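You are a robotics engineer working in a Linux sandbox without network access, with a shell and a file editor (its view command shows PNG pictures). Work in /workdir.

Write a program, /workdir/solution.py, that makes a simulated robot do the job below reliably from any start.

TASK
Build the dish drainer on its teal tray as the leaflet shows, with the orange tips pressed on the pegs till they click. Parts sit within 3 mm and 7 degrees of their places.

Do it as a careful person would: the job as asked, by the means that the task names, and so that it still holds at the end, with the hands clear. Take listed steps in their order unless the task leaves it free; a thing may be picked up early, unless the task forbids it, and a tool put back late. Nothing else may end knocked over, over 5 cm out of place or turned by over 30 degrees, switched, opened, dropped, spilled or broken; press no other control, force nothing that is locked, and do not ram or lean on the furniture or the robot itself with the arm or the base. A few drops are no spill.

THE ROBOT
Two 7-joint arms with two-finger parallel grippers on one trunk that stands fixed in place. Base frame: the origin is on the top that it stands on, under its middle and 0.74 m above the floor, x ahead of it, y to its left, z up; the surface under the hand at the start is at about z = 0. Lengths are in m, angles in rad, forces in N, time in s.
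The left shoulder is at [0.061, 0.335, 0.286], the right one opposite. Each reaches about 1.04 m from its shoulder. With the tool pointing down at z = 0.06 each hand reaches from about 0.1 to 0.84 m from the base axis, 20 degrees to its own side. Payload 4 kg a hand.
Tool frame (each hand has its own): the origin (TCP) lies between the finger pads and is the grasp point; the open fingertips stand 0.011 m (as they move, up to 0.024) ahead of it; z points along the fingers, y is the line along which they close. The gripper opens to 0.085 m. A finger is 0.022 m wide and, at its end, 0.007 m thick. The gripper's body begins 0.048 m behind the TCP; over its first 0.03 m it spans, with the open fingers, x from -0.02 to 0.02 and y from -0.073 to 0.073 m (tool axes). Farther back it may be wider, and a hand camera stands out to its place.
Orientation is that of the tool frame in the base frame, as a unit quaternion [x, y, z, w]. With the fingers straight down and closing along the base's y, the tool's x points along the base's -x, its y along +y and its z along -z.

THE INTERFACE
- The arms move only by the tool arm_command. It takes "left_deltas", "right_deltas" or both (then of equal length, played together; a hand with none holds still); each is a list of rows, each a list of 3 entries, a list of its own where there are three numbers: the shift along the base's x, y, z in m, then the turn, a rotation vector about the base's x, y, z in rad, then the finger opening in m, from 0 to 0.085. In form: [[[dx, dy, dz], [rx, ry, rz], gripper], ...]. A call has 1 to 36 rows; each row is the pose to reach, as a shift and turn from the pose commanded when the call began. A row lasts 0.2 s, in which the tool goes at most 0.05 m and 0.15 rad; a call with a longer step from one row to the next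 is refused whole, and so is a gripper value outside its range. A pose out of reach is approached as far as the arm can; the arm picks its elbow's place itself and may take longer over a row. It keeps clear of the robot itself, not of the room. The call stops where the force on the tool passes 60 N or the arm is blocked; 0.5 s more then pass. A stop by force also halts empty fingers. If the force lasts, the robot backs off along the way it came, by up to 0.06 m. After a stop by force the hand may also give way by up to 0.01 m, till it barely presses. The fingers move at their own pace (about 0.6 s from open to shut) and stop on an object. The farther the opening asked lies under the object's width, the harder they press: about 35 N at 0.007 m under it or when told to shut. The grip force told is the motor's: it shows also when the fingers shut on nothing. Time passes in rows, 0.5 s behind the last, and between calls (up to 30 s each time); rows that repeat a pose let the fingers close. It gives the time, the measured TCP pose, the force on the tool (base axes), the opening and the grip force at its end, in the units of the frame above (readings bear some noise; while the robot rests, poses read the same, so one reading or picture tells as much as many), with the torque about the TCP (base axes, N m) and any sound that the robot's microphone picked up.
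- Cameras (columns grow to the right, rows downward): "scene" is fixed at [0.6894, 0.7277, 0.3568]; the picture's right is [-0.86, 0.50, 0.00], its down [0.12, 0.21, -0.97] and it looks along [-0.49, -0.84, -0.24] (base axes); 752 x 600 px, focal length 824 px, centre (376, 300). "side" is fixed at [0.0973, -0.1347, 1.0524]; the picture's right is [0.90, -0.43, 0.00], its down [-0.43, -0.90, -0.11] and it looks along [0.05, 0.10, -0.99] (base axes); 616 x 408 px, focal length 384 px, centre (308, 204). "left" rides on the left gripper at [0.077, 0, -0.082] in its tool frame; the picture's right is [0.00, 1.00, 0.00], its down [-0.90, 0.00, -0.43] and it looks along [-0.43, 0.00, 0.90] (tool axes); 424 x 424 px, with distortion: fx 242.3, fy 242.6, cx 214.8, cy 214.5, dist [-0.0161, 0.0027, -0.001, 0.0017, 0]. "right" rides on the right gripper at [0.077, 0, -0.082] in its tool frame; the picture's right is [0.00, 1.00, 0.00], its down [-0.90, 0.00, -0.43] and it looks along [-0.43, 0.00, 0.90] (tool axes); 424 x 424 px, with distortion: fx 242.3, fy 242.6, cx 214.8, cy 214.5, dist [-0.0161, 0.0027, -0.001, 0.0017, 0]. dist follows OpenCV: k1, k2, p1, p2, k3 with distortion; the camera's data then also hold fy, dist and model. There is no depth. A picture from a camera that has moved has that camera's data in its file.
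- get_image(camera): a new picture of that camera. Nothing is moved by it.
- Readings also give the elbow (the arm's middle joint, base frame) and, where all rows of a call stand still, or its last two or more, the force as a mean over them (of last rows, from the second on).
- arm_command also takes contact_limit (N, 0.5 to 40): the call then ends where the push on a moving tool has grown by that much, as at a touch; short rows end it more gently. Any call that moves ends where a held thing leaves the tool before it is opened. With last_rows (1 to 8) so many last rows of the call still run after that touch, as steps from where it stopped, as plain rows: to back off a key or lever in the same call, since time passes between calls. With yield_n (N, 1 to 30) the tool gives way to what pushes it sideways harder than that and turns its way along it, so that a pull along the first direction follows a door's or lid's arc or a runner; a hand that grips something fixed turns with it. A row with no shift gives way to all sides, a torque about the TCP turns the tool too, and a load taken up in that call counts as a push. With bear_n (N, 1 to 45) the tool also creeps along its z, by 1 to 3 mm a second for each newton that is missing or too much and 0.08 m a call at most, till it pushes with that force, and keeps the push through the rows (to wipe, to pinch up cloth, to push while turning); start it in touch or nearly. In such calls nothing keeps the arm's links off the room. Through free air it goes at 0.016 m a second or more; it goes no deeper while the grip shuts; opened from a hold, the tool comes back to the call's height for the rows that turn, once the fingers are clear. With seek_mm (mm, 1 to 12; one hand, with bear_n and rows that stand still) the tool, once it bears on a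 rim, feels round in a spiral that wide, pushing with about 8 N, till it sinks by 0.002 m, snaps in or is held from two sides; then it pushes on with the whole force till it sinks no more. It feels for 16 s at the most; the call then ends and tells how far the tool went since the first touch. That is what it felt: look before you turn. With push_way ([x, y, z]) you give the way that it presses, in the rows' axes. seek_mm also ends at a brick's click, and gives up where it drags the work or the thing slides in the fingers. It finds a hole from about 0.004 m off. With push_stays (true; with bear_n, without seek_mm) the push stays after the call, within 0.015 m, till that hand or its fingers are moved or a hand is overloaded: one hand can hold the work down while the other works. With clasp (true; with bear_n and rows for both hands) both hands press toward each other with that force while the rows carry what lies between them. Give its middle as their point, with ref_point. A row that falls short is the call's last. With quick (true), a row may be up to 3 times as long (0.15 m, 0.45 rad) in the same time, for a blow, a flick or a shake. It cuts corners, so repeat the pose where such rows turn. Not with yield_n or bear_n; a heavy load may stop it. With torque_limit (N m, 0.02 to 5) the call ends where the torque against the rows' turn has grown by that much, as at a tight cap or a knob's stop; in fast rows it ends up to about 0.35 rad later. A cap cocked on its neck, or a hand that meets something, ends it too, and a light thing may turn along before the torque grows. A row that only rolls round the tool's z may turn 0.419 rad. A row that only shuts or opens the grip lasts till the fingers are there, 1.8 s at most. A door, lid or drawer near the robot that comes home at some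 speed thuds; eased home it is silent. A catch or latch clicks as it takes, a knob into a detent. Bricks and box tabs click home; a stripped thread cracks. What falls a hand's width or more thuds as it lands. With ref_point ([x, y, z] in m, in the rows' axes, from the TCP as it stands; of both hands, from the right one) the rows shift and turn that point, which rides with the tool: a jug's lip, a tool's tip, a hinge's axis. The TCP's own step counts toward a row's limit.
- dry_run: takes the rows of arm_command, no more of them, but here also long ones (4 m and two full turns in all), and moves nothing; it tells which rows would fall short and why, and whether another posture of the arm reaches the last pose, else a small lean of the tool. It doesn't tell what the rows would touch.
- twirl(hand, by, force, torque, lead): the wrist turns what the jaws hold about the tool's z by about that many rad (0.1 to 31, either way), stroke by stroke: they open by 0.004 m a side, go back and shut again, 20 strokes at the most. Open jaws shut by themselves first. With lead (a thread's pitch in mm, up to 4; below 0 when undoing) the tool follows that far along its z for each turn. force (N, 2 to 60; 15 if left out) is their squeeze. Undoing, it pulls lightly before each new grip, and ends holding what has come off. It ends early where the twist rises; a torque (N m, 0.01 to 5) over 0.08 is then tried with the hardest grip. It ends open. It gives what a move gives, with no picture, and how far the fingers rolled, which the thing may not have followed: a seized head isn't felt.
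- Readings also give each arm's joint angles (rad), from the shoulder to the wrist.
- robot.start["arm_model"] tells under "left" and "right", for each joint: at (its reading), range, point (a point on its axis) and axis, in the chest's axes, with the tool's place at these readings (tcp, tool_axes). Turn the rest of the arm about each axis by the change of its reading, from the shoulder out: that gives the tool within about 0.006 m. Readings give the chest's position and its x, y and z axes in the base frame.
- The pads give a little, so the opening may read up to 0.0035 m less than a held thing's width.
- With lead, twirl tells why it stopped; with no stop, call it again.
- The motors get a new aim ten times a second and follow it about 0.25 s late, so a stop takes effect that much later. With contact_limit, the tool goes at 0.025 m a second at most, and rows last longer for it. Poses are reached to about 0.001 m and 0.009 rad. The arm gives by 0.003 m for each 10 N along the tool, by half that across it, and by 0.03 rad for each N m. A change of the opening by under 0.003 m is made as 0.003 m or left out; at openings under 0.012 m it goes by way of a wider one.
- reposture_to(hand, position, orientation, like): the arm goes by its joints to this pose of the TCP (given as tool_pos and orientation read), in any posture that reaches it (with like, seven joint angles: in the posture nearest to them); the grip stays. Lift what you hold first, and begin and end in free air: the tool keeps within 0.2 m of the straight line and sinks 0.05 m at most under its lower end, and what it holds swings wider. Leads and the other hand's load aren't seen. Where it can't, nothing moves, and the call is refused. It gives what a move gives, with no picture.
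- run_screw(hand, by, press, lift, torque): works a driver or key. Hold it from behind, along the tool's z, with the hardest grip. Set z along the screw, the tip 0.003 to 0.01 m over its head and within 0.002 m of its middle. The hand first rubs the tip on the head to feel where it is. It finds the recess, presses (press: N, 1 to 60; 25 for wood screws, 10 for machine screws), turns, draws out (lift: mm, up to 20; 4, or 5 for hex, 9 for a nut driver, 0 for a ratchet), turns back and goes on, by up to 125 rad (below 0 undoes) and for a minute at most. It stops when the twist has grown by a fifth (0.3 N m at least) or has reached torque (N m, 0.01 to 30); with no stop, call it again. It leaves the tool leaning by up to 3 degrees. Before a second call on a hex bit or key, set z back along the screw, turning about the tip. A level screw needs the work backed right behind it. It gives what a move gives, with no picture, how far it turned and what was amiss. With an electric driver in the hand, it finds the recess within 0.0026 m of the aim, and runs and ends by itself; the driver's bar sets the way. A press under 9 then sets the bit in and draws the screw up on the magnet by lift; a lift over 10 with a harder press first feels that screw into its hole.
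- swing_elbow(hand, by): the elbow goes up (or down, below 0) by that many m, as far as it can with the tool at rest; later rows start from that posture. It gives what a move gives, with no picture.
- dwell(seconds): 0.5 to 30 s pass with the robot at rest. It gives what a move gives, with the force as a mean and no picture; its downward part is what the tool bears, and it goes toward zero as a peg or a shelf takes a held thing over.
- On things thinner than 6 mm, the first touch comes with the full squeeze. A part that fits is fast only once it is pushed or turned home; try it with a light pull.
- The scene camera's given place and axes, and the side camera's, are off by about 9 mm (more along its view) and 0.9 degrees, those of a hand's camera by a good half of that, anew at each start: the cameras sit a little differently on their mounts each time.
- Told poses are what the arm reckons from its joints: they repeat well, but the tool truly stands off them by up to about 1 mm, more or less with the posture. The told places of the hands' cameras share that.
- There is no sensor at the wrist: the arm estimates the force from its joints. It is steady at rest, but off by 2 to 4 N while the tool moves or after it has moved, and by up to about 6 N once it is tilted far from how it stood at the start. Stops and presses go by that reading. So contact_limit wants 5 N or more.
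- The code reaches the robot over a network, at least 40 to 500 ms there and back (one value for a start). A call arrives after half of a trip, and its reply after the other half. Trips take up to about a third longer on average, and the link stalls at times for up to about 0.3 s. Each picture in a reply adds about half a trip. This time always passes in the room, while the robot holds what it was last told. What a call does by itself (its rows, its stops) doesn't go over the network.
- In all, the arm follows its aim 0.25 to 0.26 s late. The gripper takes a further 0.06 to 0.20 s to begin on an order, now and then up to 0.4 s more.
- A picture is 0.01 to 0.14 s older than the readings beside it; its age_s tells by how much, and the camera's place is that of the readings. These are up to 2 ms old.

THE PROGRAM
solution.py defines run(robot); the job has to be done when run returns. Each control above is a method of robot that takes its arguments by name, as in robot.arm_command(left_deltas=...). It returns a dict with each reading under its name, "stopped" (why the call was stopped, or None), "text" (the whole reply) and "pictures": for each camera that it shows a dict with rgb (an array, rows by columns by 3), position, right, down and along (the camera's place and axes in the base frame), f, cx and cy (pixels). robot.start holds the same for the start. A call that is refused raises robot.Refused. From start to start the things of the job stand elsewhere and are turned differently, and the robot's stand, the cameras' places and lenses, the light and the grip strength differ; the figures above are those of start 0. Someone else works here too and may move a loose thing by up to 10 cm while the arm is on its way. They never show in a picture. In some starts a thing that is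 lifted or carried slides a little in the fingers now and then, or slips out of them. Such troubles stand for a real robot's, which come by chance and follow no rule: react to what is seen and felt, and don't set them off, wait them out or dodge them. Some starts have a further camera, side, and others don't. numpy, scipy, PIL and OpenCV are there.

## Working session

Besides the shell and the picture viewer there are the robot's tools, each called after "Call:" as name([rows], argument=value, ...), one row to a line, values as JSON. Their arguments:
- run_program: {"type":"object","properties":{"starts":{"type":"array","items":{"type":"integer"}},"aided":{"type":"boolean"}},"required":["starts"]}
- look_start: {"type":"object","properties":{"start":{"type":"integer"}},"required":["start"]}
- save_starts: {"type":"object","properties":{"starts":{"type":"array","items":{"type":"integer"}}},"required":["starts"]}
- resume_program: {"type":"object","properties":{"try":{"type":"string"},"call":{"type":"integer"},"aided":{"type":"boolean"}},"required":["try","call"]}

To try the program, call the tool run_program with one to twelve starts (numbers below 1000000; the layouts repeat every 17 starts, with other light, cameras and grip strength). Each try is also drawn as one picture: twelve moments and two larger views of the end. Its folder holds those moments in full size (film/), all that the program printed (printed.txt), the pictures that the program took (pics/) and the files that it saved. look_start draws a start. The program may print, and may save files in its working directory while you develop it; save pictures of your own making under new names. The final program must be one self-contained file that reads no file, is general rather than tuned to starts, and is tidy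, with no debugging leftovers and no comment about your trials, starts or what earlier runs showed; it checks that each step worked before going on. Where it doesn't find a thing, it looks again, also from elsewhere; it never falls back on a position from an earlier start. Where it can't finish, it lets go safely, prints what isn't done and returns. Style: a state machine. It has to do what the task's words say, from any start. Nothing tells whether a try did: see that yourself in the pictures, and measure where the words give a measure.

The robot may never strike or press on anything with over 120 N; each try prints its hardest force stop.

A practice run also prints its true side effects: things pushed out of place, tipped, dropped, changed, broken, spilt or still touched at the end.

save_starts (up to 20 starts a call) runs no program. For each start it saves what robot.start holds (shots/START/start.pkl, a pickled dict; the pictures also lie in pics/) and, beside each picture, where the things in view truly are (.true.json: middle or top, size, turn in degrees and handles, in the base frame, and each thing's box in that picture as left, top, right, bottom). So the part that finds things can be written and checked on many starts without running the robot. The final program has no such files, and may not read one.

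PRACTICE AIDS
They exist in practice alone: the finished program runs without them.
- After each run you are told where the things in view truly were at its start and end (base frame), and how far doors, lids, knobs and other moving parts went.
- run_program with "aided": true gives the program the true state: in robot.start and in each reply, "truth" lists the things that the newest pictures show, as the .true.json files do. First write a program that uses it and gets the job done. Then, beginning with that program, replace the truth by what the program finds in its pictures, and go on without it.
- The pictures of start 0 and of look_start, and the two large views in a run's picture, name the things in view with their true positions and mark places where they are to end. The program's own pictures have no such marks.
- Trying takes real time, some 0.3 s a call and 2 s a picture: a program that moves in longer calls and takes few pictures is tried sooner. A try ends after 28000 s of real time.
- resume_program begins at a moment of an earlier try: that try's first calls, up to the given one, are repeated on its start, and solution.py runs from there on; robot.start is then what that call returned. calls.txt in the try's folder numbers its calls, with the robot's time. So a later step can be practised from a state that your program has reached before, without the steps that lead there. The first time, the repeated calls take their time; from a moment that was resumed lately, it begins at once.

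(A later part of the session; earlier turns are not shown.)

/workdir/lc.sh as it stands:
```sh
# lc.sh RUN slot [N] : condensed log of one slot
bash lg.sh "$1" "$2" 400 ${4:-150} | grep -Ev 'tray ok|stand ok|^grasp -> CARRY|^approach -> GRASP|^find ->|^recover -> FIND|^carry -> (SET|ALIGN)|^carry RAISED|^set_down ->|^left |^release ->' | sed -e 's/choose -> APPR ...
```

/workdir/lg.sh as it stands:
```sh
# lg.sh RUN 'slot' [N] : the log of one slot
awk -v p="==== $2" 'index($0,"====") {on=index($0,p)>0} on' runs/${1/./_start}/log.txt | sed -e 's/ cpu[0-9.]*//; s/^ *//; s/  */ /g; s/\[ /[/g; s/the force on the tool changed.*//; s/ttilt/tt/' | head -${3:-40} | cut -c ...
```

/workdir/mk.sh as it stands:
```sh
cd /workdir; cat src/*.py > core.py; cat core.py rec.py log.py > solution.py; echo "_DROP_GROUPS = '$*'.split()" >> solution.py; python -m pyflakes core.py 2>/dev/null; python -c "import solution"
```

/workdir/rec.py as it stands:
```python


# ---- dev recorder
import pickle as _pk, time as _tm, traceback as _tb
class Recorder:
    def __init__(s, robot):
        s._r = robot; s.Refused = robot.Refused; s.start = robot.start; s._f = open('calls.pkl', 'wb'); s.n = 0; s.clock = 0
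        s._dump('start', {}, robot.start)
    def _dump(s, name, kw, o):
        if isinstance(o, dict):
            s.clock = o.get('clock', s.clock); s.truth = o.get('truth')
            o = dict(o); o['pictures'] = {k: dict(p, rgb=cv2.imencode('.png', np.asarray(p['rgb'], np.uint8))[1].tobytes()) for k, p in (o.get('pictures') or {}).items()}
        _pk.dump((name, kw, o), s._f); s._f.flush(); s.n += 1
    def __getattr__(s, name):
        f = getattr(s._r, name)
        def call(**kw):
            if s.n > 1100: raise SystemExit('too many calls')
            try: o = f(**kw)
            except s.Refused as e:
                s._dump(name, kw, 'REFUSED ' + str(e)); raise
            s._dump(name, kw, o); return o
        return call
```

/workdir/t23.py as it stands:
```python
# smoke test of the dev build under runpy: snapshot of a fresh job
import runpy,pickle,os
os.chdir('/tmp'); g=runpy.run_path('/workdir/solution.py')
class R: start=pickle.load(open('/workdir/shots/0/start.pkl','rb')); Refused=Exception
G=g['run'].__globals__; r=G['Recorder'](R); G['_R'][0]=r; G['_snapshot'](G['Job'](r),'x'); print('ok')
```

```bash
cd /workdir; cat src/e_plan.py
```

```text
# ---------------------------------------------------------------- things, and what the leaflet asks for

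@dataclass(frozen=True)
class Grip:
    """A way to pinch a part (mm, degrees): the point, the yaws of the jaws and the width there."""
    point: tuple
    yaws: tuple
    width: float
    lines: str  # the part's axes that lie flat on the pads: one for a rod, two for a face
    bites: tuple  # how far the fingertips may reach past the point, best first
    cost: float = 0.0
    shallow: tuple = ()  # from the side, how little the fingers' corners may reach past it, to spare the table

    @property
    def firm(self):
        """Whether the pads lie on faces, so that the part can't roll between them."""
        return len(self.lines) > 1

    def pinch(self, grasp):
        """The frame on the part, at the point, with its y across the pads and its z as upright as that allows."""
        across = unit(grasp[:3, 1] * [axis not in self.lines for axis in "xyz"])
        forward = unit(np.cross(across, [0, 0, 1]))
        return frame(np.multiply(self.point, MM), np.c_[forward, across, np.cross(forward, across)])

    def settled(self, grasp):
        """The nearest tool pose on the part in which the pads lie flat on it."""
        pinch = self.pinch(grasp)
        local = inverse(pinch) @ grasp
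        local = frame([0, 0, 0], Rotation.align_vectors([[0, 1, 0]], [local[:3, 1]])[0].as_matrix()) @ local
        return pinch @ shift(y=-local[1, 3]) @ local

    def play(self, sliding):
        """How much the part may shift and turn between the pads, in the frame of the pinch."""
        roll, spin = {"y": (3, 0.5), "z": (0.3, 3)}.get(self.lines, (0.5, 1))
        return spread_of((1.2, 0.4, 5 if sliding else 1), (roll * (1 + sliding), 7 if sliding else 1.5, spin))


@dataclass(frozen=True)
class Kind:
    """How a shape is looked for and handled (mm, degrees)."""
    mark: tuple  # the middle of a patch that shows from above
    colour: int
    patch: float  # how wide that patch is
    doubt: float  # how far from the mark it may seem to lie
    sure: float  # from this quality on, a fit that was searched for counts
    turns: int  # in so many equal turns about its z the shape looks the same
    depth: float = 0.0  # how deep it goes into its seat
    rests: tuple = ()  # how it may lie on the table: axis, degrees, and the cost of leaving it so
    grips: tuple = ()


ALL_ROUND = tuple(range(0, 360, 15))
KINDS = {
    TRAY: Kind((0, 0, 18), TEAL, 200, 72, 0.25, 1),
    HOOP_STAND: Kind((0, 0, 94), GREY, 20, 70, 0.36, 2),
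    PEG_STAND: Kind((0, 66, 92), YELLOW, 25, 15, 0.33, 1),
    HOOP: Kind((0, 0, 84.5), GREY, 20, 18, 0.4, 2, 16, (("y", 88, 0), ("y", -88, 0), ("z", 0, 30)), (
        Grip((0, 0, 84.5), (90, 270), 13, "y", (12, 8, 4)),
        *(Grip((0, side * 40, z), ALL_ROUND, 8, "z", (6,), cost, (3, 1.8)) for side in (-1, 1) for z, cost in ((58, 4), (25, 6))))),
    CUP: Kind((0, 0, 70), GREY, 70, 24, 0.48, 2, 12,
              (("z", 0, 0), ("y", 90, 3), ("y", -90, 3), ("x", 90, 3), ("x", -90, 3), ("x", 180, math.inf)), (
        *(Grip((0, 0, z), (90, 270), 54, "yz", (12,), cost) for z, cost in ((62, 0), (45, 2), (22, 3))),
        *(Grip((0, 0, z), (0, 180), 68, "xz", (12,), cost) for z, cost in ((62, 0.3), (45, 2.3), (22, 3.3))))),
    DIVIDER: Kind((0, 0, 60), YELLOW, 40, 24, 0.38, 2, 74, (("x", 87, 0), ("x", -87, 0), ("z", 0, 30)), (
        Grip((0, 0, 86), (0, 180), 12, "xz", (11, 7)), Grip((0, 0, 89), (90, 270), 28, "yz", (9, 6), 3, (3.5,)),
        Grip((0, 0, 89), (70, 110, 250, 290), 28, "yz", (6,), 6, (3.5,)),
        *(Grip((0, 0, z), (90, 270), 46.6, "z", (6,), 4, (3.5, 2)) for z in (20, 42)),
        *(Grip((x, 0, z), (0, 180), 3.4, "xz", (7,), 5) for x in (-14, 14) for z in (20, 42)))),
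    PEG: Kind((0, 0, 52), WOOD, 20, 24, 0.43, 24, 20, (("y", 90, 0), ("z", 0, 8)), tuple(
        Grip((0, 0, z), ALL_ROUND, 12, "z", (12, 6), cost, (3.8,)) for z, cost in ((82, 0), (55, 3), (20, 4)))),
    TIP: Kind((0, 0, 9), ORANGE, 19, 6, 0.25, 24, 10.5, (("z", 0, 0), ("y", 90, 3), ("y", 180, math.inf)), (
        Grip((0, 0, 8), ALL_ROUND, 19, "z", (5.5, 4, 2.5, 1, -0.5, -2), 0, (5,)),)),
}


@dataclass(eq=False)
class Body:
    """A thing on the table. On a host it has a seat there, and moves along with it."""
    shape: Shape
    pose: np.ndarray
    host: "Body" = None
    seat: np.ndarray = None
    not_at: tuple = ()  # points at which it seemed to be, but the jaws shut on nothing


@dataclass(eq=False)
class Slot:
    """Where a part belongs: its seat on the part in another slot."""
    name: str
    shape: Shape
    base: "Slot" = None
    seat: np.ndarray = None
    part: Body = None
    setbacks: int = 0

    @property
    def depth(self):
        return KINDS[self.shape].depth * MM


def leaflet_slots():
    """The leaflet's steps in their order, the tray first."""
    tray = Slot("tray", TRAY)
    hoops = [Slot(f"hoop {i + 1}", HOOP, tray, shift(x * MM, 0, 14 * MM)) for i, x in enumerate(HOOP_SOCKETS)]
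    cup = Slot("cutlery cup", CUP, tray, shift(RECESS[0] * MM, RECESS[1] * MM, 14 * MM))
    divider = Slot("divider", DIVIDER, cup, shift(z=4 * MM))
    pegs = [Slot(f"peg {i + 1}", PEG, tray, shift(x * MM, y * MM, 14 * MM)) for i, (x, y) in enumerate(PEG_SOCKETS)]
    tips = [Slot(f"tip {i + 1}", TIP, peg, shift(z=94.5 * MM)) for i, peg in enumerate(pegs)]
    return [tray, *hoops, cup, divider, *pegs, *tips]


def fixed_solids():
    """The robot's own camera post and the feet of its arms."""
    robot = Shape("robot", DARK)
    robot.rod((0, 0, 0), (0, 0, 90), 48)
    robot.block((-80, -28, 70), (72, 28, 125))
    robot.rod((0, 0, 100), (-150, 0, 800), 25)
    for side in (-1, 1):
        robot.rod((60, side * 330, 0), (60, side * 330, 350), 55)
    return robot.solids


ROBOT_SOLIDS = fixed_solids()


# ---------------------------------------------------------------- planning

CRUISE = 0.14  # what travels stays over this height, above every part
TAKING_PLAY, LEAVING_PLAY = 14 * MM, 9 * MM  # the jaws open this much wider than a part
MEETING_PLACE, STAND_OFF = (0.33, 0, 0.3), 0.07
LEANS = np.radians([0, 8, 16, 23, 30, 37, 45, 53, 60, 68, *range(75, 300, 15), *range(-60, 0, 10)])


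@functools.lru_cache(maxsize=None)
def hand_skin(opening_mm):
    return (hand_solids(opening_mm) + CAMERA_SOLIDS).skin(7 * MM)


def clearance(points, poses, obstacles):
    """The least distance from the obstacles of points that ride through the poses."""
    least = 1.0
    for pose in poses:
        world = moved(pose, points)
        low = world[world[:, 2] < 0.13]
        near = obstacles.near(pose[:3, 3], 0.3)
        tall = near.poses[:, 2, 3] + near.halves.max(1) > 0.125
        least = min(least, Solids(near.poses[tall], near.halves[tall], near.rounds[tall]).distance(world).min(),
                    near.near(pose[:3, 3], 0.16).distance(low).min(initial=1.0))
    return least


def lifted(pose, points, level=CRUISE):
    """The pose raised till the points that ride on it are all over a level."""
    return shift(z=max(0.0, level - moved(pose, points)[:, 2].min())) @ pose


def route(hand, start, goal, points, obstacles, lowest=CRUISE):
    """Row poses up, across (by a detour if need be) and down that keep the riding points clear, or None."""
    random = np.random.default_rng(0)
    for detour, level in zip(*grid([0, 0.25, 0.25, 0.5, 0.5, 0.5], np.arange(lowest, 0.45, 0.04))):
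        up, over = lifted(start, points, level), lifted(goal, points, level)
        midway = (posture_for(hand, up) + posture_for(hand, over)) / 2 + random.normal(size=6) * detour
        via = [tool_for(hand, np.clip(midway, POSTURE_LOW + 0.1, POSTURE_HIGH - 0.1))] if detour else []
        across = [row for leg in itertools.pairwise([up, *via, over]) for row in sweep(hand, *leg)]
        enough = min(0.025, clearance(points, [up, over], obstacles)) - MM
        if clearance(points, across, obstacles) > enough and moved(np.array(across), points)[..., 2].min() > lowest - 0.008:
            return straight(start, up) + [up] + across + [over] + straight(over, goal)
    return None


def reach_cost(hand, tools):
    """How awkward the tool poses are for an arm; infinite where it can't take them."""
    room, wrist = joint_room(hand, tools), tools[..., :2, 3] - WRIST_TO_TOOL * tools[..., :2, 2]
    beyond = np.maximum(tools[..., 1, 3] * (-1 if hand == "left" else 1) - 0.1, 0)
    crossed = (np.linalg.norm(wrist - SHOULDER[OTHER[hand]][:2], axis=-1) < 0.2) | ((beyond > 0) & (wrist[..., 0] < 0.08))
    return np.where((room < 0) | crossed, np.inf, 6 * np.maximum(0.14 - room, 0) + 10 * beyond)


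def room_cost(tool, opening, width, obstacles):
    """How tight it is for the hand to come straight down to a pose and work its jaws there."""
    wide, shut = hand_skin(round(opening / MM)), hand_skin(round(width / MM))
    if moved(tool, shut)[:, 2].min() < 1.5 * MM:
        return np.inf
    gap_left = clearance(wide, shift(z=np.array([0, 0.015, 0.04, 0.09])) @ tool, obstacles)
    return np.inf if gap_left < 1.5 * MM else 2.5 * max(1 - gap_left / 0.012, 0) ** 2 + max(1 - gap_left / 0.03, 0) / 3


def blind_cost(shape, pose, grasp, obstacles):
    """How much of a part's foot is hidden from the hand's camera just before it goes into its seat."""
    over = shift(z=(KINDS[shape].depth + 3) * MM) @ pose
    feet = moved(over, shape.skin[shape.skin[:, 2] < MM])
    return 3 * obstacles.near(feet[0], 0.2).hide((over @ grasp @ CAMERA_ON_TOOL)[:3, 3], feet).mean()


@dataclass
class Plan:
    """One part's way: the tool's pose on the part, and how the part is to end."""
    hand: str
    part: Body
    grip: Grip
    grasp: np.ndarray
    ending: np.ndarray  # its turn in the seat or, where it is only put aside or handed over, its pose then
    cost: float
    aside: bool = False
    onward: "Plan" = None  # how the other hand takes it over
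    jams: int = 0

    @property
    def width(self):
        return self.grip.width * MM

    def resembles(self, other):
        distance, angle = gap(self.grasp, other.grasp)
        return self.hand == other.hand and self.part is other.part and distance < 0.02 and angle < 0.45


def fits_in_hand(shape, grasp, grip):
    """Whether a part stays clear of the palm, and of the fingers till they are nearly shut."""
    return hand_solids(round(grip.width) + 5).distance(moved(inverse(grasp), shape.skin)).min() > 0.5 * MM


@functools.lru_cache(maxsize=None)
def grasps_of(shape):
    """Every tool pose on a shape, with its grip and its cost."""
    rows = []
    for grip in KINDS[shape].grips:
        yaw, lean, bite = grid(np.radians(grip.yaws), LEANS, np.array(grip.bites) * MM)
        poses = (shift(*np.multiply(grip.point, MM)) @ turn("z", yaw) @ turn("y", -lean) @ TOOL_DOWN
                 @ shift(z=bite - fingertip(grip.width * MM)))
        line = np.eye(3)["xyz".index(grip.lines[-1])]
        across = poses[:, :3, 2] - np.outer(poses[:, :3, 2] @ line, line)
        reach = bite * np.linalg.norm(across, axis=1) + FINGER_HALF * np.abs(poses[:, :3, 2] @ line)
        costs = grip.cost + (bite.max() - bite) * 80
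        rows += itertools.compress(zip(poses, itertools.repeat(grip), costs), reach > 5 * MM)
        sideways = (np.linalg.norm(across, axis=1) > 0.3) & (bite == bite.min())
        for shallow in grip.shallow:
            drawn_back = shift(*(unit(across) * (shallow * MM - reach)[:, None]).T) @ poses
            rows += itertools.compress(zip(drawn_back, itertools.repeat(grip), costs + 2.5 / shallow), sideways)
    return [np.array(column) for column in zip(*(row for row in rows if fits_in_hand(shape, *row[:2])))]


def working_cost(hand, tools):
    """How awkward it is to come down to these tool poses; the camera sees best when it leans down."""
    pitch, roll = np.arctan2(-tools[..., 2, 0], -tools[..., 2, 2]), np.abs(tools[..., 2, 1])
    cost = reach_cost(hand, tools) + reach_cost(hand, shift(z=0.12) @ tools) / 2 + np.maximum(0.8 * pitch, -3 * pitch)
    return np.where((np.abs(pitch) > 72 * DEG) | (roll > 0.6), np.inf, cost + 3 * roll)


def plans_for(part, seat, obstacles, hand_costs, held=None):
    """Ways to bring a part to a seat, or with no seat to a free place of the table, best first.

    With `held` (grasps, grips, costs) the part is in the hand already, in one of these ways.
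    """
    grasps, grips, costs = map(np.array, held or grasps_of(part.shape))
    if seat is None:
        endings, ending_costs = free_places(part, obstacles)
    else:
        endings, ending_costs = turn("z", np.linspace(0, 2 * math.pi, KINDS[part.shape].turns, endpoint=False)), 0
        costs = costs + 10 * np.maximum(np.arccos(np.clip(-grasps[:, 2, 2], -1, 1)) - 35 * DEG, 0)
    picks, targets, options, known = part.pose @ grasps, endings if seat is None else seat @ endings, [], {}
    for hand, hand_cost in hand_costs.items():
        taking = hand_cost + costs + (0 if held else working_cost(hand, picks))
        for g in np.flatnonzero(taking < taking.min() + 15):
            puts = targets @ grasps[g]
            travel = np.abs(posture_for(hand, puts) - posture_for(hand, picks[g])).sum(-1)
            total = taking[g] + 0.06 * travel + working_cost(hand, puts) + ending_costs
            options += [(total[e], hand, g, e) for e in np.flatnonzero(np.isfinite(total))]

    def room(tool, grip, play):
        key = (np.round(tool, 4) + 0.0).tobytes()
        if key not in known:
            known[key] = room_cost(tool, grip.width * MM + play, grip.width * MM, obstacles)
        return known[key]

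    waiting = []
    for cost, hand, g, e in sorted(options, key=lambda option: option[0]):
        while waiting and waiting[0].cost <= cost:
            yield waiting.pop(0)
        cost += 0 if held else room(picks[g], grips[g], TAKING_PLAY)
        cost += room(targets[e] @ grasps[g], grips[g], LEAVING_PLAY) if np.isfinite(cost) else 0
        if np.isfinite(cost):
            cost += 0 if seat is None else blind_cost(part.shape, targets[e], grasps[g], obstacles)
            waiting.append(Plan(hand, part, grips[g], grasps[g], endings[e], cost, seat is None))
            waiting.sort(key=lambda plan: plan.cost)
    yield from waiting


def rests(shape):
    """The ways in which a shape rests on a level, with its middle over the origin, and what each costs."""
    for axis, degrees, cost in KINDS[shape].rests:
        pose = turn(axis, degrees * DEG) @ shift(*-shape.middle)
        yield shift(z=-moved(pose, shape.skin)[:, 2].min()) @ pose, cost


def free_places(part, obstacles):
    """Poses in which a part may be put on the clearest spots of the table, and their costs."""
    spots = np.c_[(*grid(np.arange(0.14, 0.5, 0.02), np.arange(-0.34, 0.35, 0.02), [0.0]),)]
    room = np.minimum(obstacles.distance(spots + [0, 0, 0.015]), 0.09) - 0.03 * np.linalg.norm(spots - part.pose[:3, 3], axis=1)
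    poses, costs = [], []
    for _ in range(4):
        spot = spots[np.argmax(room)]
        room[np.linalg.norm(spots - spot, axis=1) < 0.14] = -1
        for (rest, cost), yaw in itertools.product(rests(part.shape), np.radians(ALL_ROUND[::2])):
            poses.append(shift(*spot) @ turn("z", yaw) @ rest)
            costs.append(cost if clearance(part.shape.skin, poses[-1:], obstacles) > 6 * MM else np.inf)
    return np.array(poses), np.array(costs)


def way_round(part, seat, obstacles, asides):
    """Of plans that put a part aside, the one from which it is best brought to its seat; or None."""
    rated, fruitful = {}, 0
    for plan in asides:
        if plan.ending.tobytes() not in rated:
            onward = next(plans_for(Body(part.shape, plan.ending), seat, obstacles, dict.fromkeys(HANDS, 0)), None)
            rated[plan.ending.tobytes()] = dataclasses.replace(plan, cost=plan.cost + (onward.cost + 1 if onward else 40))
            fruitful += onward is not None
            if fruitful > 3 or len(rated) > 30:
                break
    return min(rated.values(), key=lambda plan: plan.cost, default=None)


def distinct(plans, count):
    """The first few plans that don't resemble each other."""
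    kept = []
    for plan in plans:
        if not any(plan.resembles(other) for other in kept):
            kept.append(plan)
            if len(kept) == count:
                break
    return kept


def meeting_for(giver, taker):
    """The best pose of a part in which it passes from one plan's grasp to another's, and what it costs."""
    way_in = taker.grasp @ shift(z=-np.linspace(0, STAND_OFF, 8))
    holder = sum((hand_solids(round((giver.width + play) / MM)) for play in (0, LEAVING_PLAY)), CAMERA_SOLIDS).at(giver.grasp)
    points = np.concatenate([hand_skin(round((taker.width + play) / MM)) for play in (0, TAKING_PLAY)])
    if any(holder.distance(moved(pose, points)).min() < 9 * MM for pose in way_in):
        return None, np.inf
    yaw, lean, roll = grid(np.radians(ALL_ROUND), np.radians(np.arange(-70, 71, 14)), np.radians([-25, 0, 25]))
    meetings = shift(*MEETING_PLACE) @ turn("z", yaw) @ turn("y", lean) @ turn("x", roll) @ TOOL_DOWN @ inverse(giver.grasp)
    costs = 0.0
    for hand, grasp in ((giver.hand, giver.grasp), (taker.hand, way_in[0]), (taker.hand, way_in[-1])):
        tools = meetings @ grasp
        outward = -tools[:, :3, 2] @ unit(SHOULDER[hand] - SHOULDER[OTHER[hand]])
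        costs += np.where((outward < 0.3) | (tools[:, 2, 2] > -0.25), np.inf, reach_cost(hand, tools) + 1 - outward)
    return meetings[np.argmin(costs)], costs.min()


def pickings(part, obstacles, hand_costs):
    """Ways just to pick a part up, about the best first."""
    grasps, grips, costs = grasps_of(part.shape)
    options = [(cost, hand, g) for hand, hand_cost in hand_costs.items()
               for g, cost in enumerate(hand_cost + costs + working_cost(hand, part.pose @ grasps)) if np.isfinite(cost)]
    for cost, hand, g in sorted(options):
        cost += room_cost(part.pose @ grasps[g], grips[g].width * MM + TAKING_PLAY, grips[g].width * MM, obstacles)
        if np.isfinite(cost):
            yield Plan(hand, part, grips[g], grasps[g], part.pose, cost)


def way_across(part, seat, obstacles, givers):
    """Of plans that pick a part up, the one after which the other hand best takes it to its seat; or None."""
    takers = {hand: distinct(plans_for(part, seat, obstacles, {hand: 1}, grasps_of(part.shape)), 16) for hand in HANDS}
    best = None
    for giver in distinct(givers, 50):
        for taker in takers[OTHER[giver.hand]]:
            if giver.cost + taker.cost + 1 < (best.cost if best else np.inf):
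                meeting, cost = meeting_for(giver, taker)
                if giver.cost + taker.cost + cost < (best.cost if best else np.inf):
                    best = dataclasses.replace(giver, ending=meeting, cost=giver.cost + taker.cost + cost, onward=taker)
    return best


def looking_at(target, distance, yaw, slant):
    """Tool poses whose camera sees a point from a distance, `slant` off the vertical, above the fingers."""
    camera = (shift(*target) @ turn("z", yaw) @ turn("y", -slant) @ shift(z=distance) @ turn("y", -0.15)
              @ TOOL_DOWN @ turn("z", 90 * DEG))
    return camera @ inverse(CAMERA_ON_TOOL)


def viewpoints(hand, start, points, obstacles, target, distance, slants, count, lowest=CRUISE, along=(0, 0, 0)):
    """Up to `count` clear tool poses that see a point from different sides, in a short order.

    Those are preferred that look along the line given by `along`.
    """
    yaw, slant = grid(np.radians(ALL_ROUND), np.radians(slants))
    tools = looking_at(target, distance, yaw, slant)
    travel = np.abs(posture_for(hand, tools) - posture_for(hand, start)).sum(-1)
    costs = reach_cost(hand, tools) + 0.1 * travel - 3 * np.abs((tools @ CAMERA_ON_TOOL)[:, :3, 2] @ along)
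    costs += 4 * obstacles.hide(np.array(target, float), (tools @ CAMERA_ON_TOOL)[:, :3, 3])
    costs[moved(tools, points)[..., 2].min(-1) < lowest] = np.inf
    chosen = []
    while len(chosen) < count and np.isfinite(costs.min()):
        best = np.argmin(costs)
        costs[best] = np.inf
        clear = clearance(points, tools[best][None], obstacles) > 0.03 and obstacles.distance(forearm(hand, tools[best])).min() > 0.09
        if clear and route(hand, start, tools[best], points, obstacles, lowest - 0.01):
            chosen.append(tools[best])
            costs += 3 * np.exp(4 * (np.cos(yaw - yaw[best]) - 1)) + 0.2 * (slant == slant[best])
    chosen.sort(key=lambda tool: posture_for(hand, tool)[-1])
    rolls = [abs(posture_for(hand, tool)[-1] - posture_for(hand, start)[-1]) for tool in chosen]
    return chosen if not chosen or rolls[0] <= rolls[-1] else chosen[::-1]


def parking(hand):
    side = 1 if hand == "left" else -1
    return shift(0.24, side * 0.56, 0.35) @ turn("z", -side * 100 * DEG) @ TOOL_DOWN
```

```bash
cd /workdir; sh mk.sh hoop cup peg+1; echo "_ABORT=6; _SKIP=['tip']" >> solution.py; python t23.py
```

```text
ok
```

Call:
run_program(starts=[51,52,53,54], aided=true)

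```text
start 51: the program ran to its end; ended at 1106 s after 465 calls; force stops 0; side effects: none; picture: runs/028_start51/film.png
truly, at the start (base frame, m): drainer tray middle [0.325, 0.011, 0.017], turned -82.0 degrees; plate hoop middle [0.233, 0.318, 0.053], turned -78.0 degrees; plate hoop middle [0.241, 0.279, 0.053], turned -78.0 degrees; plate hoop middle [0.249, 0.24, 0.053], turned -78.0 degrees; plate hoop middle [0.258, 0.201, 0.053], turned -78.0 degrees; cup peg middle [0.205, -0.311, 0.061], turned -100.0 degrees; cup peg middle [0.248, -0.319, 0.061], turned -100.0 degrees; cup peg middle [0.291, -0.327, 0.061], turned -100.0 degrees; cutlery cup middle [0.463, -0.346, 0.039], turned -152.0 degrees; cup divider middle [0.337, -0.335, 0.055], turned -100.0 degrees; peg tip middle [0.417, -0.22, 0.009], turned -153.0 degrees; peg tip middle [0.264, -0.17, 0.009], turned 68.0 degrees; peg tip middle [0.132, -0.019, 0.009], turned -49.0 degrees; dish drainer leaflet middle [0.606, 0.016, 0.133], turned -89.0 degrees; tile shard middle [0.455, -0.474, 0.007], turned -38.0 degrees; tile shard middle [0.357, -0.473, 0.007], turned -120.0 degrees
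truly, at the end (base frame, m): drainer tray middle [0.325, 0.011, 0.017], turned -82.0 degrees; plate hoop middle [0.323, 0.023, 0.059], turned -82.0 degrees; plate hoop middle [0.319, 0.055, 0.059], turned -82.0 degrees; plate hoop middle [0.315, 0.086, 0.059], turned -82.0 degrees; plate hoop middle [0.31, 0.118, 0.059], turned -83.0 degrees; cup peg middle [0.288, -0.03, 0.067], turned 18.0 degrees; cup peg middle [0.295, -0.089, 0.067], turned -150.0 degrees; cup peg middle [0.371, -0.019, 0.067], turned -23.0 degrees; cutlery cup middle [0.363, -0.08, 0.053], turned -82.0 degrees; cup divider middle [0.363, -0.081, 0.065], turned -82.0 degrees; peg tip middle [0.435, -0.233, 0.009], turned -157.0 degrees; peg tip middle [0.264, -0.17, 0.009], turned 68.0 degrees; peg tip middle [0.132, -0.019, 0.009], turned -49.0 degrees; tile shard middle [0.265, -0.569, 0.007], turned -37.0 degrees; tile shard middle [0.27, -0.471, 0.007], turned -94.0 degrees; brush head middle [0.23, 0.705, 0.024], turned -90.0 degrees
The dish drainer is built.
t1106 [hoop 2] DROP, handed, [cutlery cup] DROP, reversed, handed, [peg 1] DROP, [peg 2] DROP, handed, [peg 3] DROP, handed, [hoop 1] inspect>lost hoop, handed

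start 52: the program ran to its end; ended at 962 s after 381 calls; force stops 0; side effects: none; picture: runs/028_start52/film.png
truly, at the start (base frame, m): drainer tray middle [0.286, 0.007, 0.017], turned -88.0 degrees; plate hoop middle [0.23, 0.351, 0.053], turned -75.0 degrees; plate hoop middle [0.24, 0.312, 0.053], turned -75.0 degrees; plate hoop middle [0.25, 0.274, 0.053], turned -75.0 degrees; plate hoop middle [0.261, 0.235, 0.053], turned -75.0 degrees; cup peg middle [0.196, -0.379, 0.061], turned -58.0 degrees; cup peg middle [0.233, -0.356, 0.061], turned -58.0 degrees; cup peg middle [0.271, -0.332, 0.061], turned -58.0 degrees; cutlery cup middle [0.129, -0.196, 0.039], turned -94.0 degrees; cup divider middle [0.31, -0.308, 0.055], turned -58.0 degrees; peg tip middle [0.159, 0.047, 0.009], turned 168.0 degrees; peg tip middle [0.499, 0.188, 0.009], turned -25.0 degrees; peg tip middle [0.122, 0.167, 0.009], turned 98.0 degrees; dish drainer leaflet middle [0.554, -0.063, 0.133], turned -89.0 degrees; tile shard middle [0.405, -0.474, 0.007], turned -38.0 degrees; peg block middle [0.254, -0.343, 0.014], turned -58.0 degrees
truly, at the end (base frame, m): drainer tray middle [0.285, 0.007, 0.017], turned -88.0 degrees; plate hoop middle [0.285, 0.021, 0.059], turned -88.0 degrees; plate hoop middle [0.284, 0.051, 0.059], turned -87.0 degrees; plate hoop middle [0.282, 0.083, 0.059], turned -88.0 degrees; plate hoop middle [0.281, 0.115, 0.059], turned -88.0 degrees; cup peg middle [0.247, -0.09, 0.067], turned 49.0 degrees; cup peg middle [0.367, -0.15, 0.006], turned -111.0 degrees; cup peg middle [0.329, -0.027, 0.067], turned 91.0 degrees; cutlery cup middle [0.315, -0.088, 0.053], turned -88.0 degrees; cup divider middle [0.314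, -0.087, 0.065], turned -88.0 degrees; peg tip middle [0.159, 0.047, 0.009], turned 168.0 degrees; peg tip middle [0.499, 0.188, 0.009], turned -25.0 degrees; peg tip middle [0.122, 0.167, 0.009], turned 98.0 degrees; soap pump middle [0.385, 0.705, 0.079], turned -90.0 degrees; pump block middle [0.355, 0.705, 0.036], turned -90.0 degrees; brush head middle [0.18, 0.705, 0.024], turned -90.0 degrees
t962 [hoop 1] DROP, handed, [cutlery cup] DROP, [divider] watch, [peg 1] DROP, [peg 2] DROP, [peg 3] choose>lost peg, choose>lost peg, choose>lost peg, ABORT

start 53: the program ran to its end; ended at 483 s after 196 calls; force stops 0; side effects: drainer hoop1 is still touched; picture: runs/028_start53/film.png
truly, at the start (base frame, m): drainer tray middle [0.234, 0.091, 0.017], turned -111.0 degrees; plate hoop middle [0.28, 0.423, 0.053], turned -61.0 degrees; plate hoop middle [0.299, 0.388, 0.053], turned -61.0 degrees; plate hoop middle [0.318, 0.353, 0.053], turned -61.0 degrees; plate hoop middle [0.338, 0.318, 0.053], turned -61.0 degrees; cup peg middle [0.167, -0.215, 0.061], turned -95.0 degrees; cup peg middle [0.211, -0.218, 0.061], turned -95.0 degrees; cup peg middle [0.255, -0.222, 0.061], turned -95.0 degrees; cutlery cup middle [0.243, -0.116, 0.039], turned -92.0 degrees; cup divider middle [0.301, -0.226, 0.055], turned -95.0 degrees; peg tip middle [0.197, 0.3, 0.009], turned 83.0 degrees; peg tip middle [0.376, -0.161, 0.009], turned -100.0 degrees; peg tip middle [0.435, 0.217, 0.009], turned 28.0 degrees; dish drainer leaflet middle [0.569, 0.117, 0.133], turned -88.0 degrees; peg block middle [0.235, -0.22, 0.014], turned -95.0 degrees; hoop block middle [0.309, 0.371, 0.013], turned -61.0 degrees
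truly, at the end (base frame, m): drainer tray middle [0.235, 0.091, 0.017], turned -110.0 degrees; plate hoop middle [0.214, 0.12, 0.022], turned 145.0 degrees; plate hoop middle [0.248, 0.089, 0.191], turned -95.0 degrees; plate hoop middle [0.271, 0.192, 0.059], turned -110.0 degrees; plate hoop middle [0.26, 0.162, 0.059], turned -110.0 degrees; cup peg middle [0.167, -0.215, 0.061], turned -95.0 degrees; cup peg middle [0.211, -0.218, 0.061], turned -95.0 degrees; cup peg middle [0.255, -0.222, 0.061], turned -95.0 degrees; cutlery cup middle [0.243, -0.116, 0.039], turned -92.0 degrees; cup divider middle [0.301, -0.226, 0.055], turned -95.0 degrees; peg tip middle [0.197, 0.3, 0.009], turned 83.0 degrees; peg tip middle [0.376, -0.161, 0.009], turned -100.0 degrees; peg tip middle [0.435, 0.217, 0.009], turned 28.0 degrees; dish drainer leaflet middle [0.569, 0.117, 0.133], turned -88.0 degrees; hoop block middle [0.309, 0.371, 0.013], turned -61.0 degrees; peg block middle [0.235, -0.22, 0.014], turned -95.0 degrees
t483 [hoop 4] DROP, grasp>lost hoop, watch, slid, carry!, slid, watch, slid, align>lost tray, watch, carry!, watch, carry!, ABORT

start 54: the program ran to its end; ended at 967 s after 420 calls; force stops 0; side effects: none; picture: runs/028_start54/film.png
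truly, at the start (base frame, m): drainer tray middle [0.323, -0.004, 0.017], turned -88.0 degrees; plate hoop middle [0.33, 0.331, 0.053], turned -60.0 degrees; plate hoop middle [0.35, 0.296, 0.053], turned -60.0 degrees; plate hoop middle [0.37, 0.262, 0.053], turned -60.0 degrees; plate hoop middle [0.39, 0.227, 0.053], turned -60.0 degrees; cup peg middle [0.18, -0.328, 0.061], turned -92.0 degrees; cup peg middle [0.224, -0.33, 0.061], turned -92.0 degrees; cup peg middle [0.268, -0.331, 0.061], turned -92.0 degrees; cutlery cup middle [0.166, -0.002, 0.039], turned -147.0 degrees; cup divider middle [0.314, -0.333, 0.055], turned -92.0 degrees; peg tip middle [0.435, -0.207, 0.009], turned -11.0 degrees; peg tip middle [0.429, 0.073, 0.009], turned -36.0 degrees; peg tip middle [0.157, -0.092, 0.009], turned 49.0 degrees; dish drainer leaflet middle [0.575, -0.016, 0.133], turned -90.0 degrees; hoop block middle [0.36, 0.279, 0.013], turned -60.0 degrees; tile shard middle [0.455, -0.473, 0.007], turned -38.0 degrees
truly, at the end (base frame, m): drainer tray middle [0.325, -0.003, 0.017], turned -89.0 degrees; plate hoop middle [0.324, 0.009, 0.059], turned -89.0 degrees; plate hoop middle [0.323, 0.043, 0.059], turned -89.0 degrees; plate hoop middle [0.323, 0.073, 0.059], turned -89.0 degrees; plate hoop middle [0.322, 0.105, 0.059], turned -89.0 degrees; cup peg middle [0.284, -0.04, 0.067], turned -146.0 degrees; cup peg middle [0.285, -0.1, 0.067], turned 15.0 degrees; cup peg middle [0.368, -0.038, 0.067], turned -101.0 degrees; cutlery cup middle [0.353, -0.098, 0.053], turned -88.0 degrees; cup divider middle [0.353, -0.099, 0.065], turned -88.0 degrees; peg tip middle [0.435, -0.207, 0.009], turned -11.0 degrees; peg tip middle [0.429, 0.073, 0.009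], turned -36.0 degrees; peg tip middle [0.157, -0.092, 0.009], turned 49.0 degrees; soap pump middle [0.375, 0.705, 0.079], turned -90.0 degrees; tile shard middle [0.265, -0.569, 0.007], turned -37.0 degrees; soap pump middle [0.435, 0.705, 0.079], turned -90.0 degrees
The dish drainer is built.
t967 [hoop 3] DROP, [cutlery cup] DROP, [divider] watch, slid, align!, watch, [peg 1] DROP, handed, [peg 2] DROP, watch, slid, [peg 3] DROP, set down, handed
```

```bash
cd /workdir; bash lc.sh 028.53 "hoop 4" 70 170; echo; tail -25 runs/028_start52/log.txt | cut -c1-200
```

```text
 #102 t228 hoop 4 left lean 8 w13 cost 1.6 at [280. 423. 8.] tilt 0.0
#104 hoop ok v1 q0.83 s96 d[0.1 0.3 -0.1] r0.2 tilt 0.1 err [-0.5 -0. 0.4] tt 0
#107 hoop ok v1 q0.82 s106 d[0.3 0.2 -0.3] r0.4 tilt 0.5 err [-0.5 0.1 0.1] tt 0
DROPPED at row 11 of 16 [265. 131. 242.]
#122 rediscover hoop True v4 err [-0.7 -0.3 0.7] tt 0
 #122 t265 hoop 4 left ACROSS lean 68 w8 cost 10.3 at [239. 156. 14.] tilt 0.8
#126 hoop ok v1 q0.68 s153 d[-3.4 -1. -0.4] r0.8 tilt 0.2 err [-4.1 -0.8 0.3] tt 0
#129 hoop ok v1 q0.58 s101 d[4.4 0.1 -0.5] r0.6 tilt 0.1 err [0.2 -0.6 -0.3] tt 0
grasp -> FIND #131 t315 
#141 rediscover hoop True v4 err [0.1 -0.3 0.4] tt 0
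 #141 t341 hoop 4 left lean 30 w8 cost 8.8 at [243. 154. 14.] tilt 0.1
#144 hoop ok v1 q0.71 s64 d[0.7 -0.4 -0.1] r0.3 tilt 0.3 err [0.7 -0.6 0.3] tt 0
#147 hoop ok v1 q0.62 s60 d[-0. 0.3 0. ] r0.2 tilt 0.4 err [0.6 -0.2 0.3] tt 0
#151 held hoop v1 q0.34 ev 19/21 d[-0.6 -3.2 -0.6] r3.3 tilt 0.3 err [-12.9 14.1 -0.9] tt 3
watch True
#155 held hoop v2 q0.28 ev 7/17 SLID d[13.1 -6.9 -6.5] r12.6 tilt 12.3 err [-8.4 13.2 -7.9] tt 3
recover -> CARRY #157 t402 
#162 held hoop v1 q0.50 ev 19/45 SLID d[15.9 -6. -9.4] r15.1 tilt 14.8 err [-7.2 14.8 -11.9] tt 2
watch True
#166 held hoop v2 q0.39 ev 7/54 SLID d[18.1 -6.8 -7.3] r15.4 tilt 15.1 err [-5.2 14.1 -9.8] tt 2
#169 tray NO v1 q0.45 s216 d[-1.9 1.8 0.2] r0.2 tilt 0.2 err [-2.7 0.9 -0.6] tt 0
#169 tray NO v2 q0.53 s366 d[1.7 -1.1 1. ] r0.3 tilt 0.2 err [0.9 -2.1 0.1] tt 0
#169 held hoop v2 q0.37 ev 44/58 d[0.3 0.5 0. ] r1.1 tilt 1.0 err [-7.9 14.6 -5.8] tt 15
align -> FIND #169 t422 
search tray q0.73 s684 [234. 90. -1.] t0 | q0.73 s684 [234. 90. -1.] t1 | q0.39 s698 [226. 68. -0.] t1 | q0.38 s693 [234. 90. -0.] t1 | q0.14 s655 [251. 69. -1.] t0
#182 rediscover tray True v4 err [-0.8 -1.1 -1.6] tt 0
#185 held hoop v1 q0.45 ev 38/49 d[0.3 0.6 0.1] r1.1 tilt 1.6 err [-7.3 12.4 -5.4] tt 15
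watch True
#188 held hoop v2 q0.38 ev 47/55 d[-0.7 0.9 0.9] r2.3 tilt 2.5 err [-7. 12.4 -4.6] tt 15
recover -> CARRY #190 t470 
#194 held hoop v1 q0.45 ev 40/51 doubt d[0.8 0.3 -0. ] r1.0 tilt 1.1 err [-7.6 12.1 -5.9] tt 14
watch True
#197 held hoop v2 q0.36 ev 43/51 d[2.2 -0.1 0.2] r1.2 tilt 1.4 err [-6.7 11.8 -5.7] tt 14

     #324 tray ok v1 q0.81 s98 d[ 0.3 -0.9 -0.1] r0.2 tilt 0.2 err [ 0.4  0.3 -1. ] tt 0
     #324 held peg v1 q0.52 ev 45/45  d[-0.  -1.3 -1.2] r1.0 tilt 0.9 err [ 0.9 -0.3 -0.3] tt 1
     #326 tray ok v1 q0.80 s84 d[-0.2 -0.1 -0.2] r0.2 tilt 0.1 err [ 0.3  0.2 -1.2] tt 0
     #326 held peg v1 q0.52 ev 45/45  d[-0.3  0.4 -0.4] r0.2 tilt 0.1 err [ 0.8 -0.1 -0.8] tt 0
     #328 tray ok v1 q0.80 s85 d[0.1 0.3 0.4] r0.0 tilt 0.1 err [ 0.4  0.5 -0.9] tt 0
     #328 held peg v1 q0.51 ev 44/44  d[0.3 0.3 0.1] r0.1 tilt 0.1 err [-0.1  0.  -0.5] tt 0
  align -> INSERT #328 t799 cpu1.1 misfit [ 0.3 -0.1 23.5] lean 0.1 w11.6
     #329 play [7] off [-0.1  0.1  5. ] F[-1.0, 1.5, -1.1] w11.6  the force on the tool changed by as much as  
  insert -> PRESS #329 t803 cpu0.0  left 0.0
     #330 tray ok v1 q0.79 s69 d[-0.1 -0.  -0.2] r0.1 tilt 0.2 err [ 0.2  0.5 -1. ] tt 0
     #330 peg ok v1 q0.45 s81 d[-0.7 -0.1 -0.1] r1.2 tilt 0.8 err [ 0.9  0.1 -1.2] tt 0
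  press -> RELEASE #330 t803 cpu0.3  left 0.1
  release -> CHECK #332 t807 cpu0.0 
     #333 tray ok v1 q0.80 s76 d[-0.1  0.1  0.1] r0.2 tilt 0.1 err [ 0.2  0.6 -1. ] tt 0
     #333 peg ok v1 q0.63 s87 d[0.4 0.  0. ] r0.6 tilt 0.2 err [ 0.8 -0.3 -1.3] tt 0
  check -> CHOOSE #333 t807 cpu0.3 misfit [ 0.  -0.1 -0.1] lean 0.3 w21.7
  choose -> FIND #333 t807 cpu0.0 
     #342 rediscover peg False v4 q0.36 e33 [433. -39.   1.] t116 | q0.35 e25 [ 374. -160.   21.] t126 | q0.33 e25 [430. -43.   9.] t122  err [ 14.9 -32.1 126.3] tt 0
     #356 rediscover peg False v10 q0.37 e36 [ 370. -158.    5.] t96 | q0.35 e30 [ 447. -135.    1.] t85 | q0.34 e30 [ 369. -157.    6.] t76  err [ 14.9 -32.1 126.3] tt 0
  find -> CHOOSE #356 t865 cpu40.7 
  choose -> FIND #356 t865 cpu0.0 
     #366 rediscover peg False v4 q0.39 e34 [ 446. -180.    0.] t107 | q0.35 e29 [ 443. -138.    9.] t76 | q0.34 e27 [ 440. -139.   14.] t74  err [ 14.9 -32.1 126.3] tt 0
     #382 rediscover peg False v10 q0.37 e35 [ 367. -158.    9.] t87 | q0.37 e33 [414.  57.  11.] t80 | q0.36 e32 [ 369. -159.    8.] t90  err [ 14.9 -32.1 126.3] tt 0
  find -> CHOOSE #382 t962 cpu43.0 
  choose -> FIND #382 t962 cpu0.0 
```

```bash
cd /workdir; grep -n "====\|DROPPED\|inspect\|hand_over\|RAISED" runs/028_start51/log.txt | cut -c1-170; grep -n -B14 "inspect -> FIND" runs/028_start51/log.txt | cut -c1-170
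```

```text
14:  choose -> APPROACH #45 t111 cpu4.8 ==== hoop 1 left  lean 8 w13 cost 0.9 at [258. 203.   6.] tilt 0.4
39:  choose -> APPROACH #66 t174 cpu1.6 ==== hoop 2 left  lean 16 w13 cost 2.1 at [251. 240.   8.] tilt 0.2
45:     DROPPED at row 3 of 12 [256. 241. 245.]
46:  carry RAISED Blocked() line travel 1623
50:  choose -> APPROACH #86 t210 cpu13.2 ==== hoop 2 left ACROSS lean 135 w8 cost 14.4 at [365. 122.  13.] tilt 89.2
58:  hand_over -> CARRY #106 t280 cpu1.3 
80:  choose -> APPROACH #124 t312 cpu1.0 ==== hoop 3 left  lean 16 w13 cost 2.6 at [243. 280.   8.] tilt 0.1
103:  choose -> APPROACH #145 t351 cpu0.5 ==== hoop 4 left  lean 16 w13 cost 2.2 at [235. 319.   8.] tilt 0.1
130:  choose -> APPROACH #167 t384 cpu0.2 ==== cutlery cup right  lean 0 w54 cost 0.5 at [ 465. -346.   -1.] tilt 0.4
135:     DROPPED at row 10 of 16 [ 401. -132.  212.]
136:  carry RAISED Blocked() line travel 1623
141:  choose -> APPROACH #190 t429 cpu1.6 ==== cutlery cup right ACROSS lean 105 w68 cost 2.5 at [ 398. -191.   27.] tilt 90.0
149:  hand_over -> CARRY #209 t484 cpu1.2 
165:  choose -> APPROACH #222 t510 cpu0.3 ==== divider right  lean 0 w12 cost 0.9 at [ 337. -335.    7.] tilt 0.6
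189:  choose -> APPROACH #244 t554 cpu3.8 ==== peg 1 right  lean 8 w12 cost 0.6 at [ 291. -326.    8.] tilt 0.1
195:     DROPPED at row 4 of 21 [ 307. -313.  237.]
196:  carry RAISED Blocked() line travel 1623
200:  choose -> APPROACH #266 t598 cpu2.8 ==== peg 1 right  lean 8 w12 cost 0.5 at [ 303. -315.   28.] tilt 0.2
222:  choose -> APPROACH #285 t648 cpu1.5 ==== peg 2 right  lean 16 w12 cost 1.0 at [ 248. -318.    8.] tilt 0.2
228:     DROPPED at row 7 of 14 [ 307. -196.  240.]
229:  carry RAISED Blocked() line travel 1623
233:  choose -> APPROACH #307 t691 cpu10.7 ==== peg 2 right ACROSS lean -75 w12 cost 8.0 at [ 355. -231.    6.] tilt 90.0
241:  hand_over -> CARRY #326 t757 cpu1.1 
259:  choose -> APPROACH #340 t783 cpu0.6 ==== peg 3 right  lean 30 w12 cost 1.5 at [ 205. -310.    9.] tilt 0.2
265:     DROPPED at row 20 of 27 [297. -73. 268.]
266:  carry RAISED Blocked() line travel 1623
270:  choose -> APPROACH #365 t832 cpu35.3 ==== peg 3 left ACROSS lean 75 w12 cost 7.3 at [200. -61.   5.] tilt 74.5
278:  hand_over -> CARRY #387 t913 cpu0.9 
301:  inspect -> FIND #416 t969 cpu2.0 
306:  choose -> APPROACH #425 t985 cpu19.2 ==== hoop 1 right ACROSS lean -105 w8 cost 9.2 at [292. 106.  38.] tilt 112.0
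314:  hand_over -> CARRY #444 t1051 cpu1.2 
351:  inspect -> LEAVE #463 t1092 cpu5.1 
287-     #398 play [7] off [-0.3  0.7  6.2] F[-0.5, 3.2, 1.4] w11.5  the force on the tool changed by as much as  
288-  insert -> PRESS #398 t937 cpu0.0  left 1.2
289-     #399 tray ok v1 q0.79 s63 d[-0.2 -0.  -0.2] r0.0 tilt 0.1 err [ 0.1  1.4 -1.4] tt 0
290-     #399 peg ok v1 q0.60 s84 d[-0.3 -0.4 -1.4] r0.7 tilt 0.5 err [ 0.   0.8 -1.7] tt 1
291-  press -> RELEASE #399 t937 cpu0.2  left 1.5
292-  release -> CHECK #401 t940 cpu0.0 
293-     #402 tray ok v1 q0.79 s81 d[ 0.1 -0.7 -0.1] r0.1 tilt 0.0 err [ 0.2  0.7 -1.4] tt 0
294-     #402 peg ok v1 q0.72 s65 d[0.  0.1 0.2] r0.3 tilt 0.1 err [-0.1  0.4 -1.5] tt 0
295-  check -> CHOOSE #402 t940 cpu0.3 misfit [-0.4  0.2  0.1] lean 0.1 w20.8
296-  choose -> INSPECT #402 t940 cpu0.0 
297-     #407 tray ok v2 q0.73 s266 d[-0.6  0.4  0.4] r0.2 tilt 0.1 err [-0.4  1.1 -1.1] tt 0
298-     #407 hoop NO v2 q0.20 s196 d[-0.2  0.4  0.2] r5.0 tilt 4.9 err [-4.9 37.9  0.5] tt 0
299-     #416 tray ok v4 q0.73 s461 d[-0.2  0.   0. ] r0.1 tilt 0.1 err [-0.6  1.1 -1. ] tt 0
300-     #416 hoop NO v4 q0.13 s405 d[-0.1  0.  -0.1] r0.9 tilt 0.9 err [-4.3 34.2  0.1] tt 0
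301:  inspect -> FIND #416 t969 cpu2.0 
```

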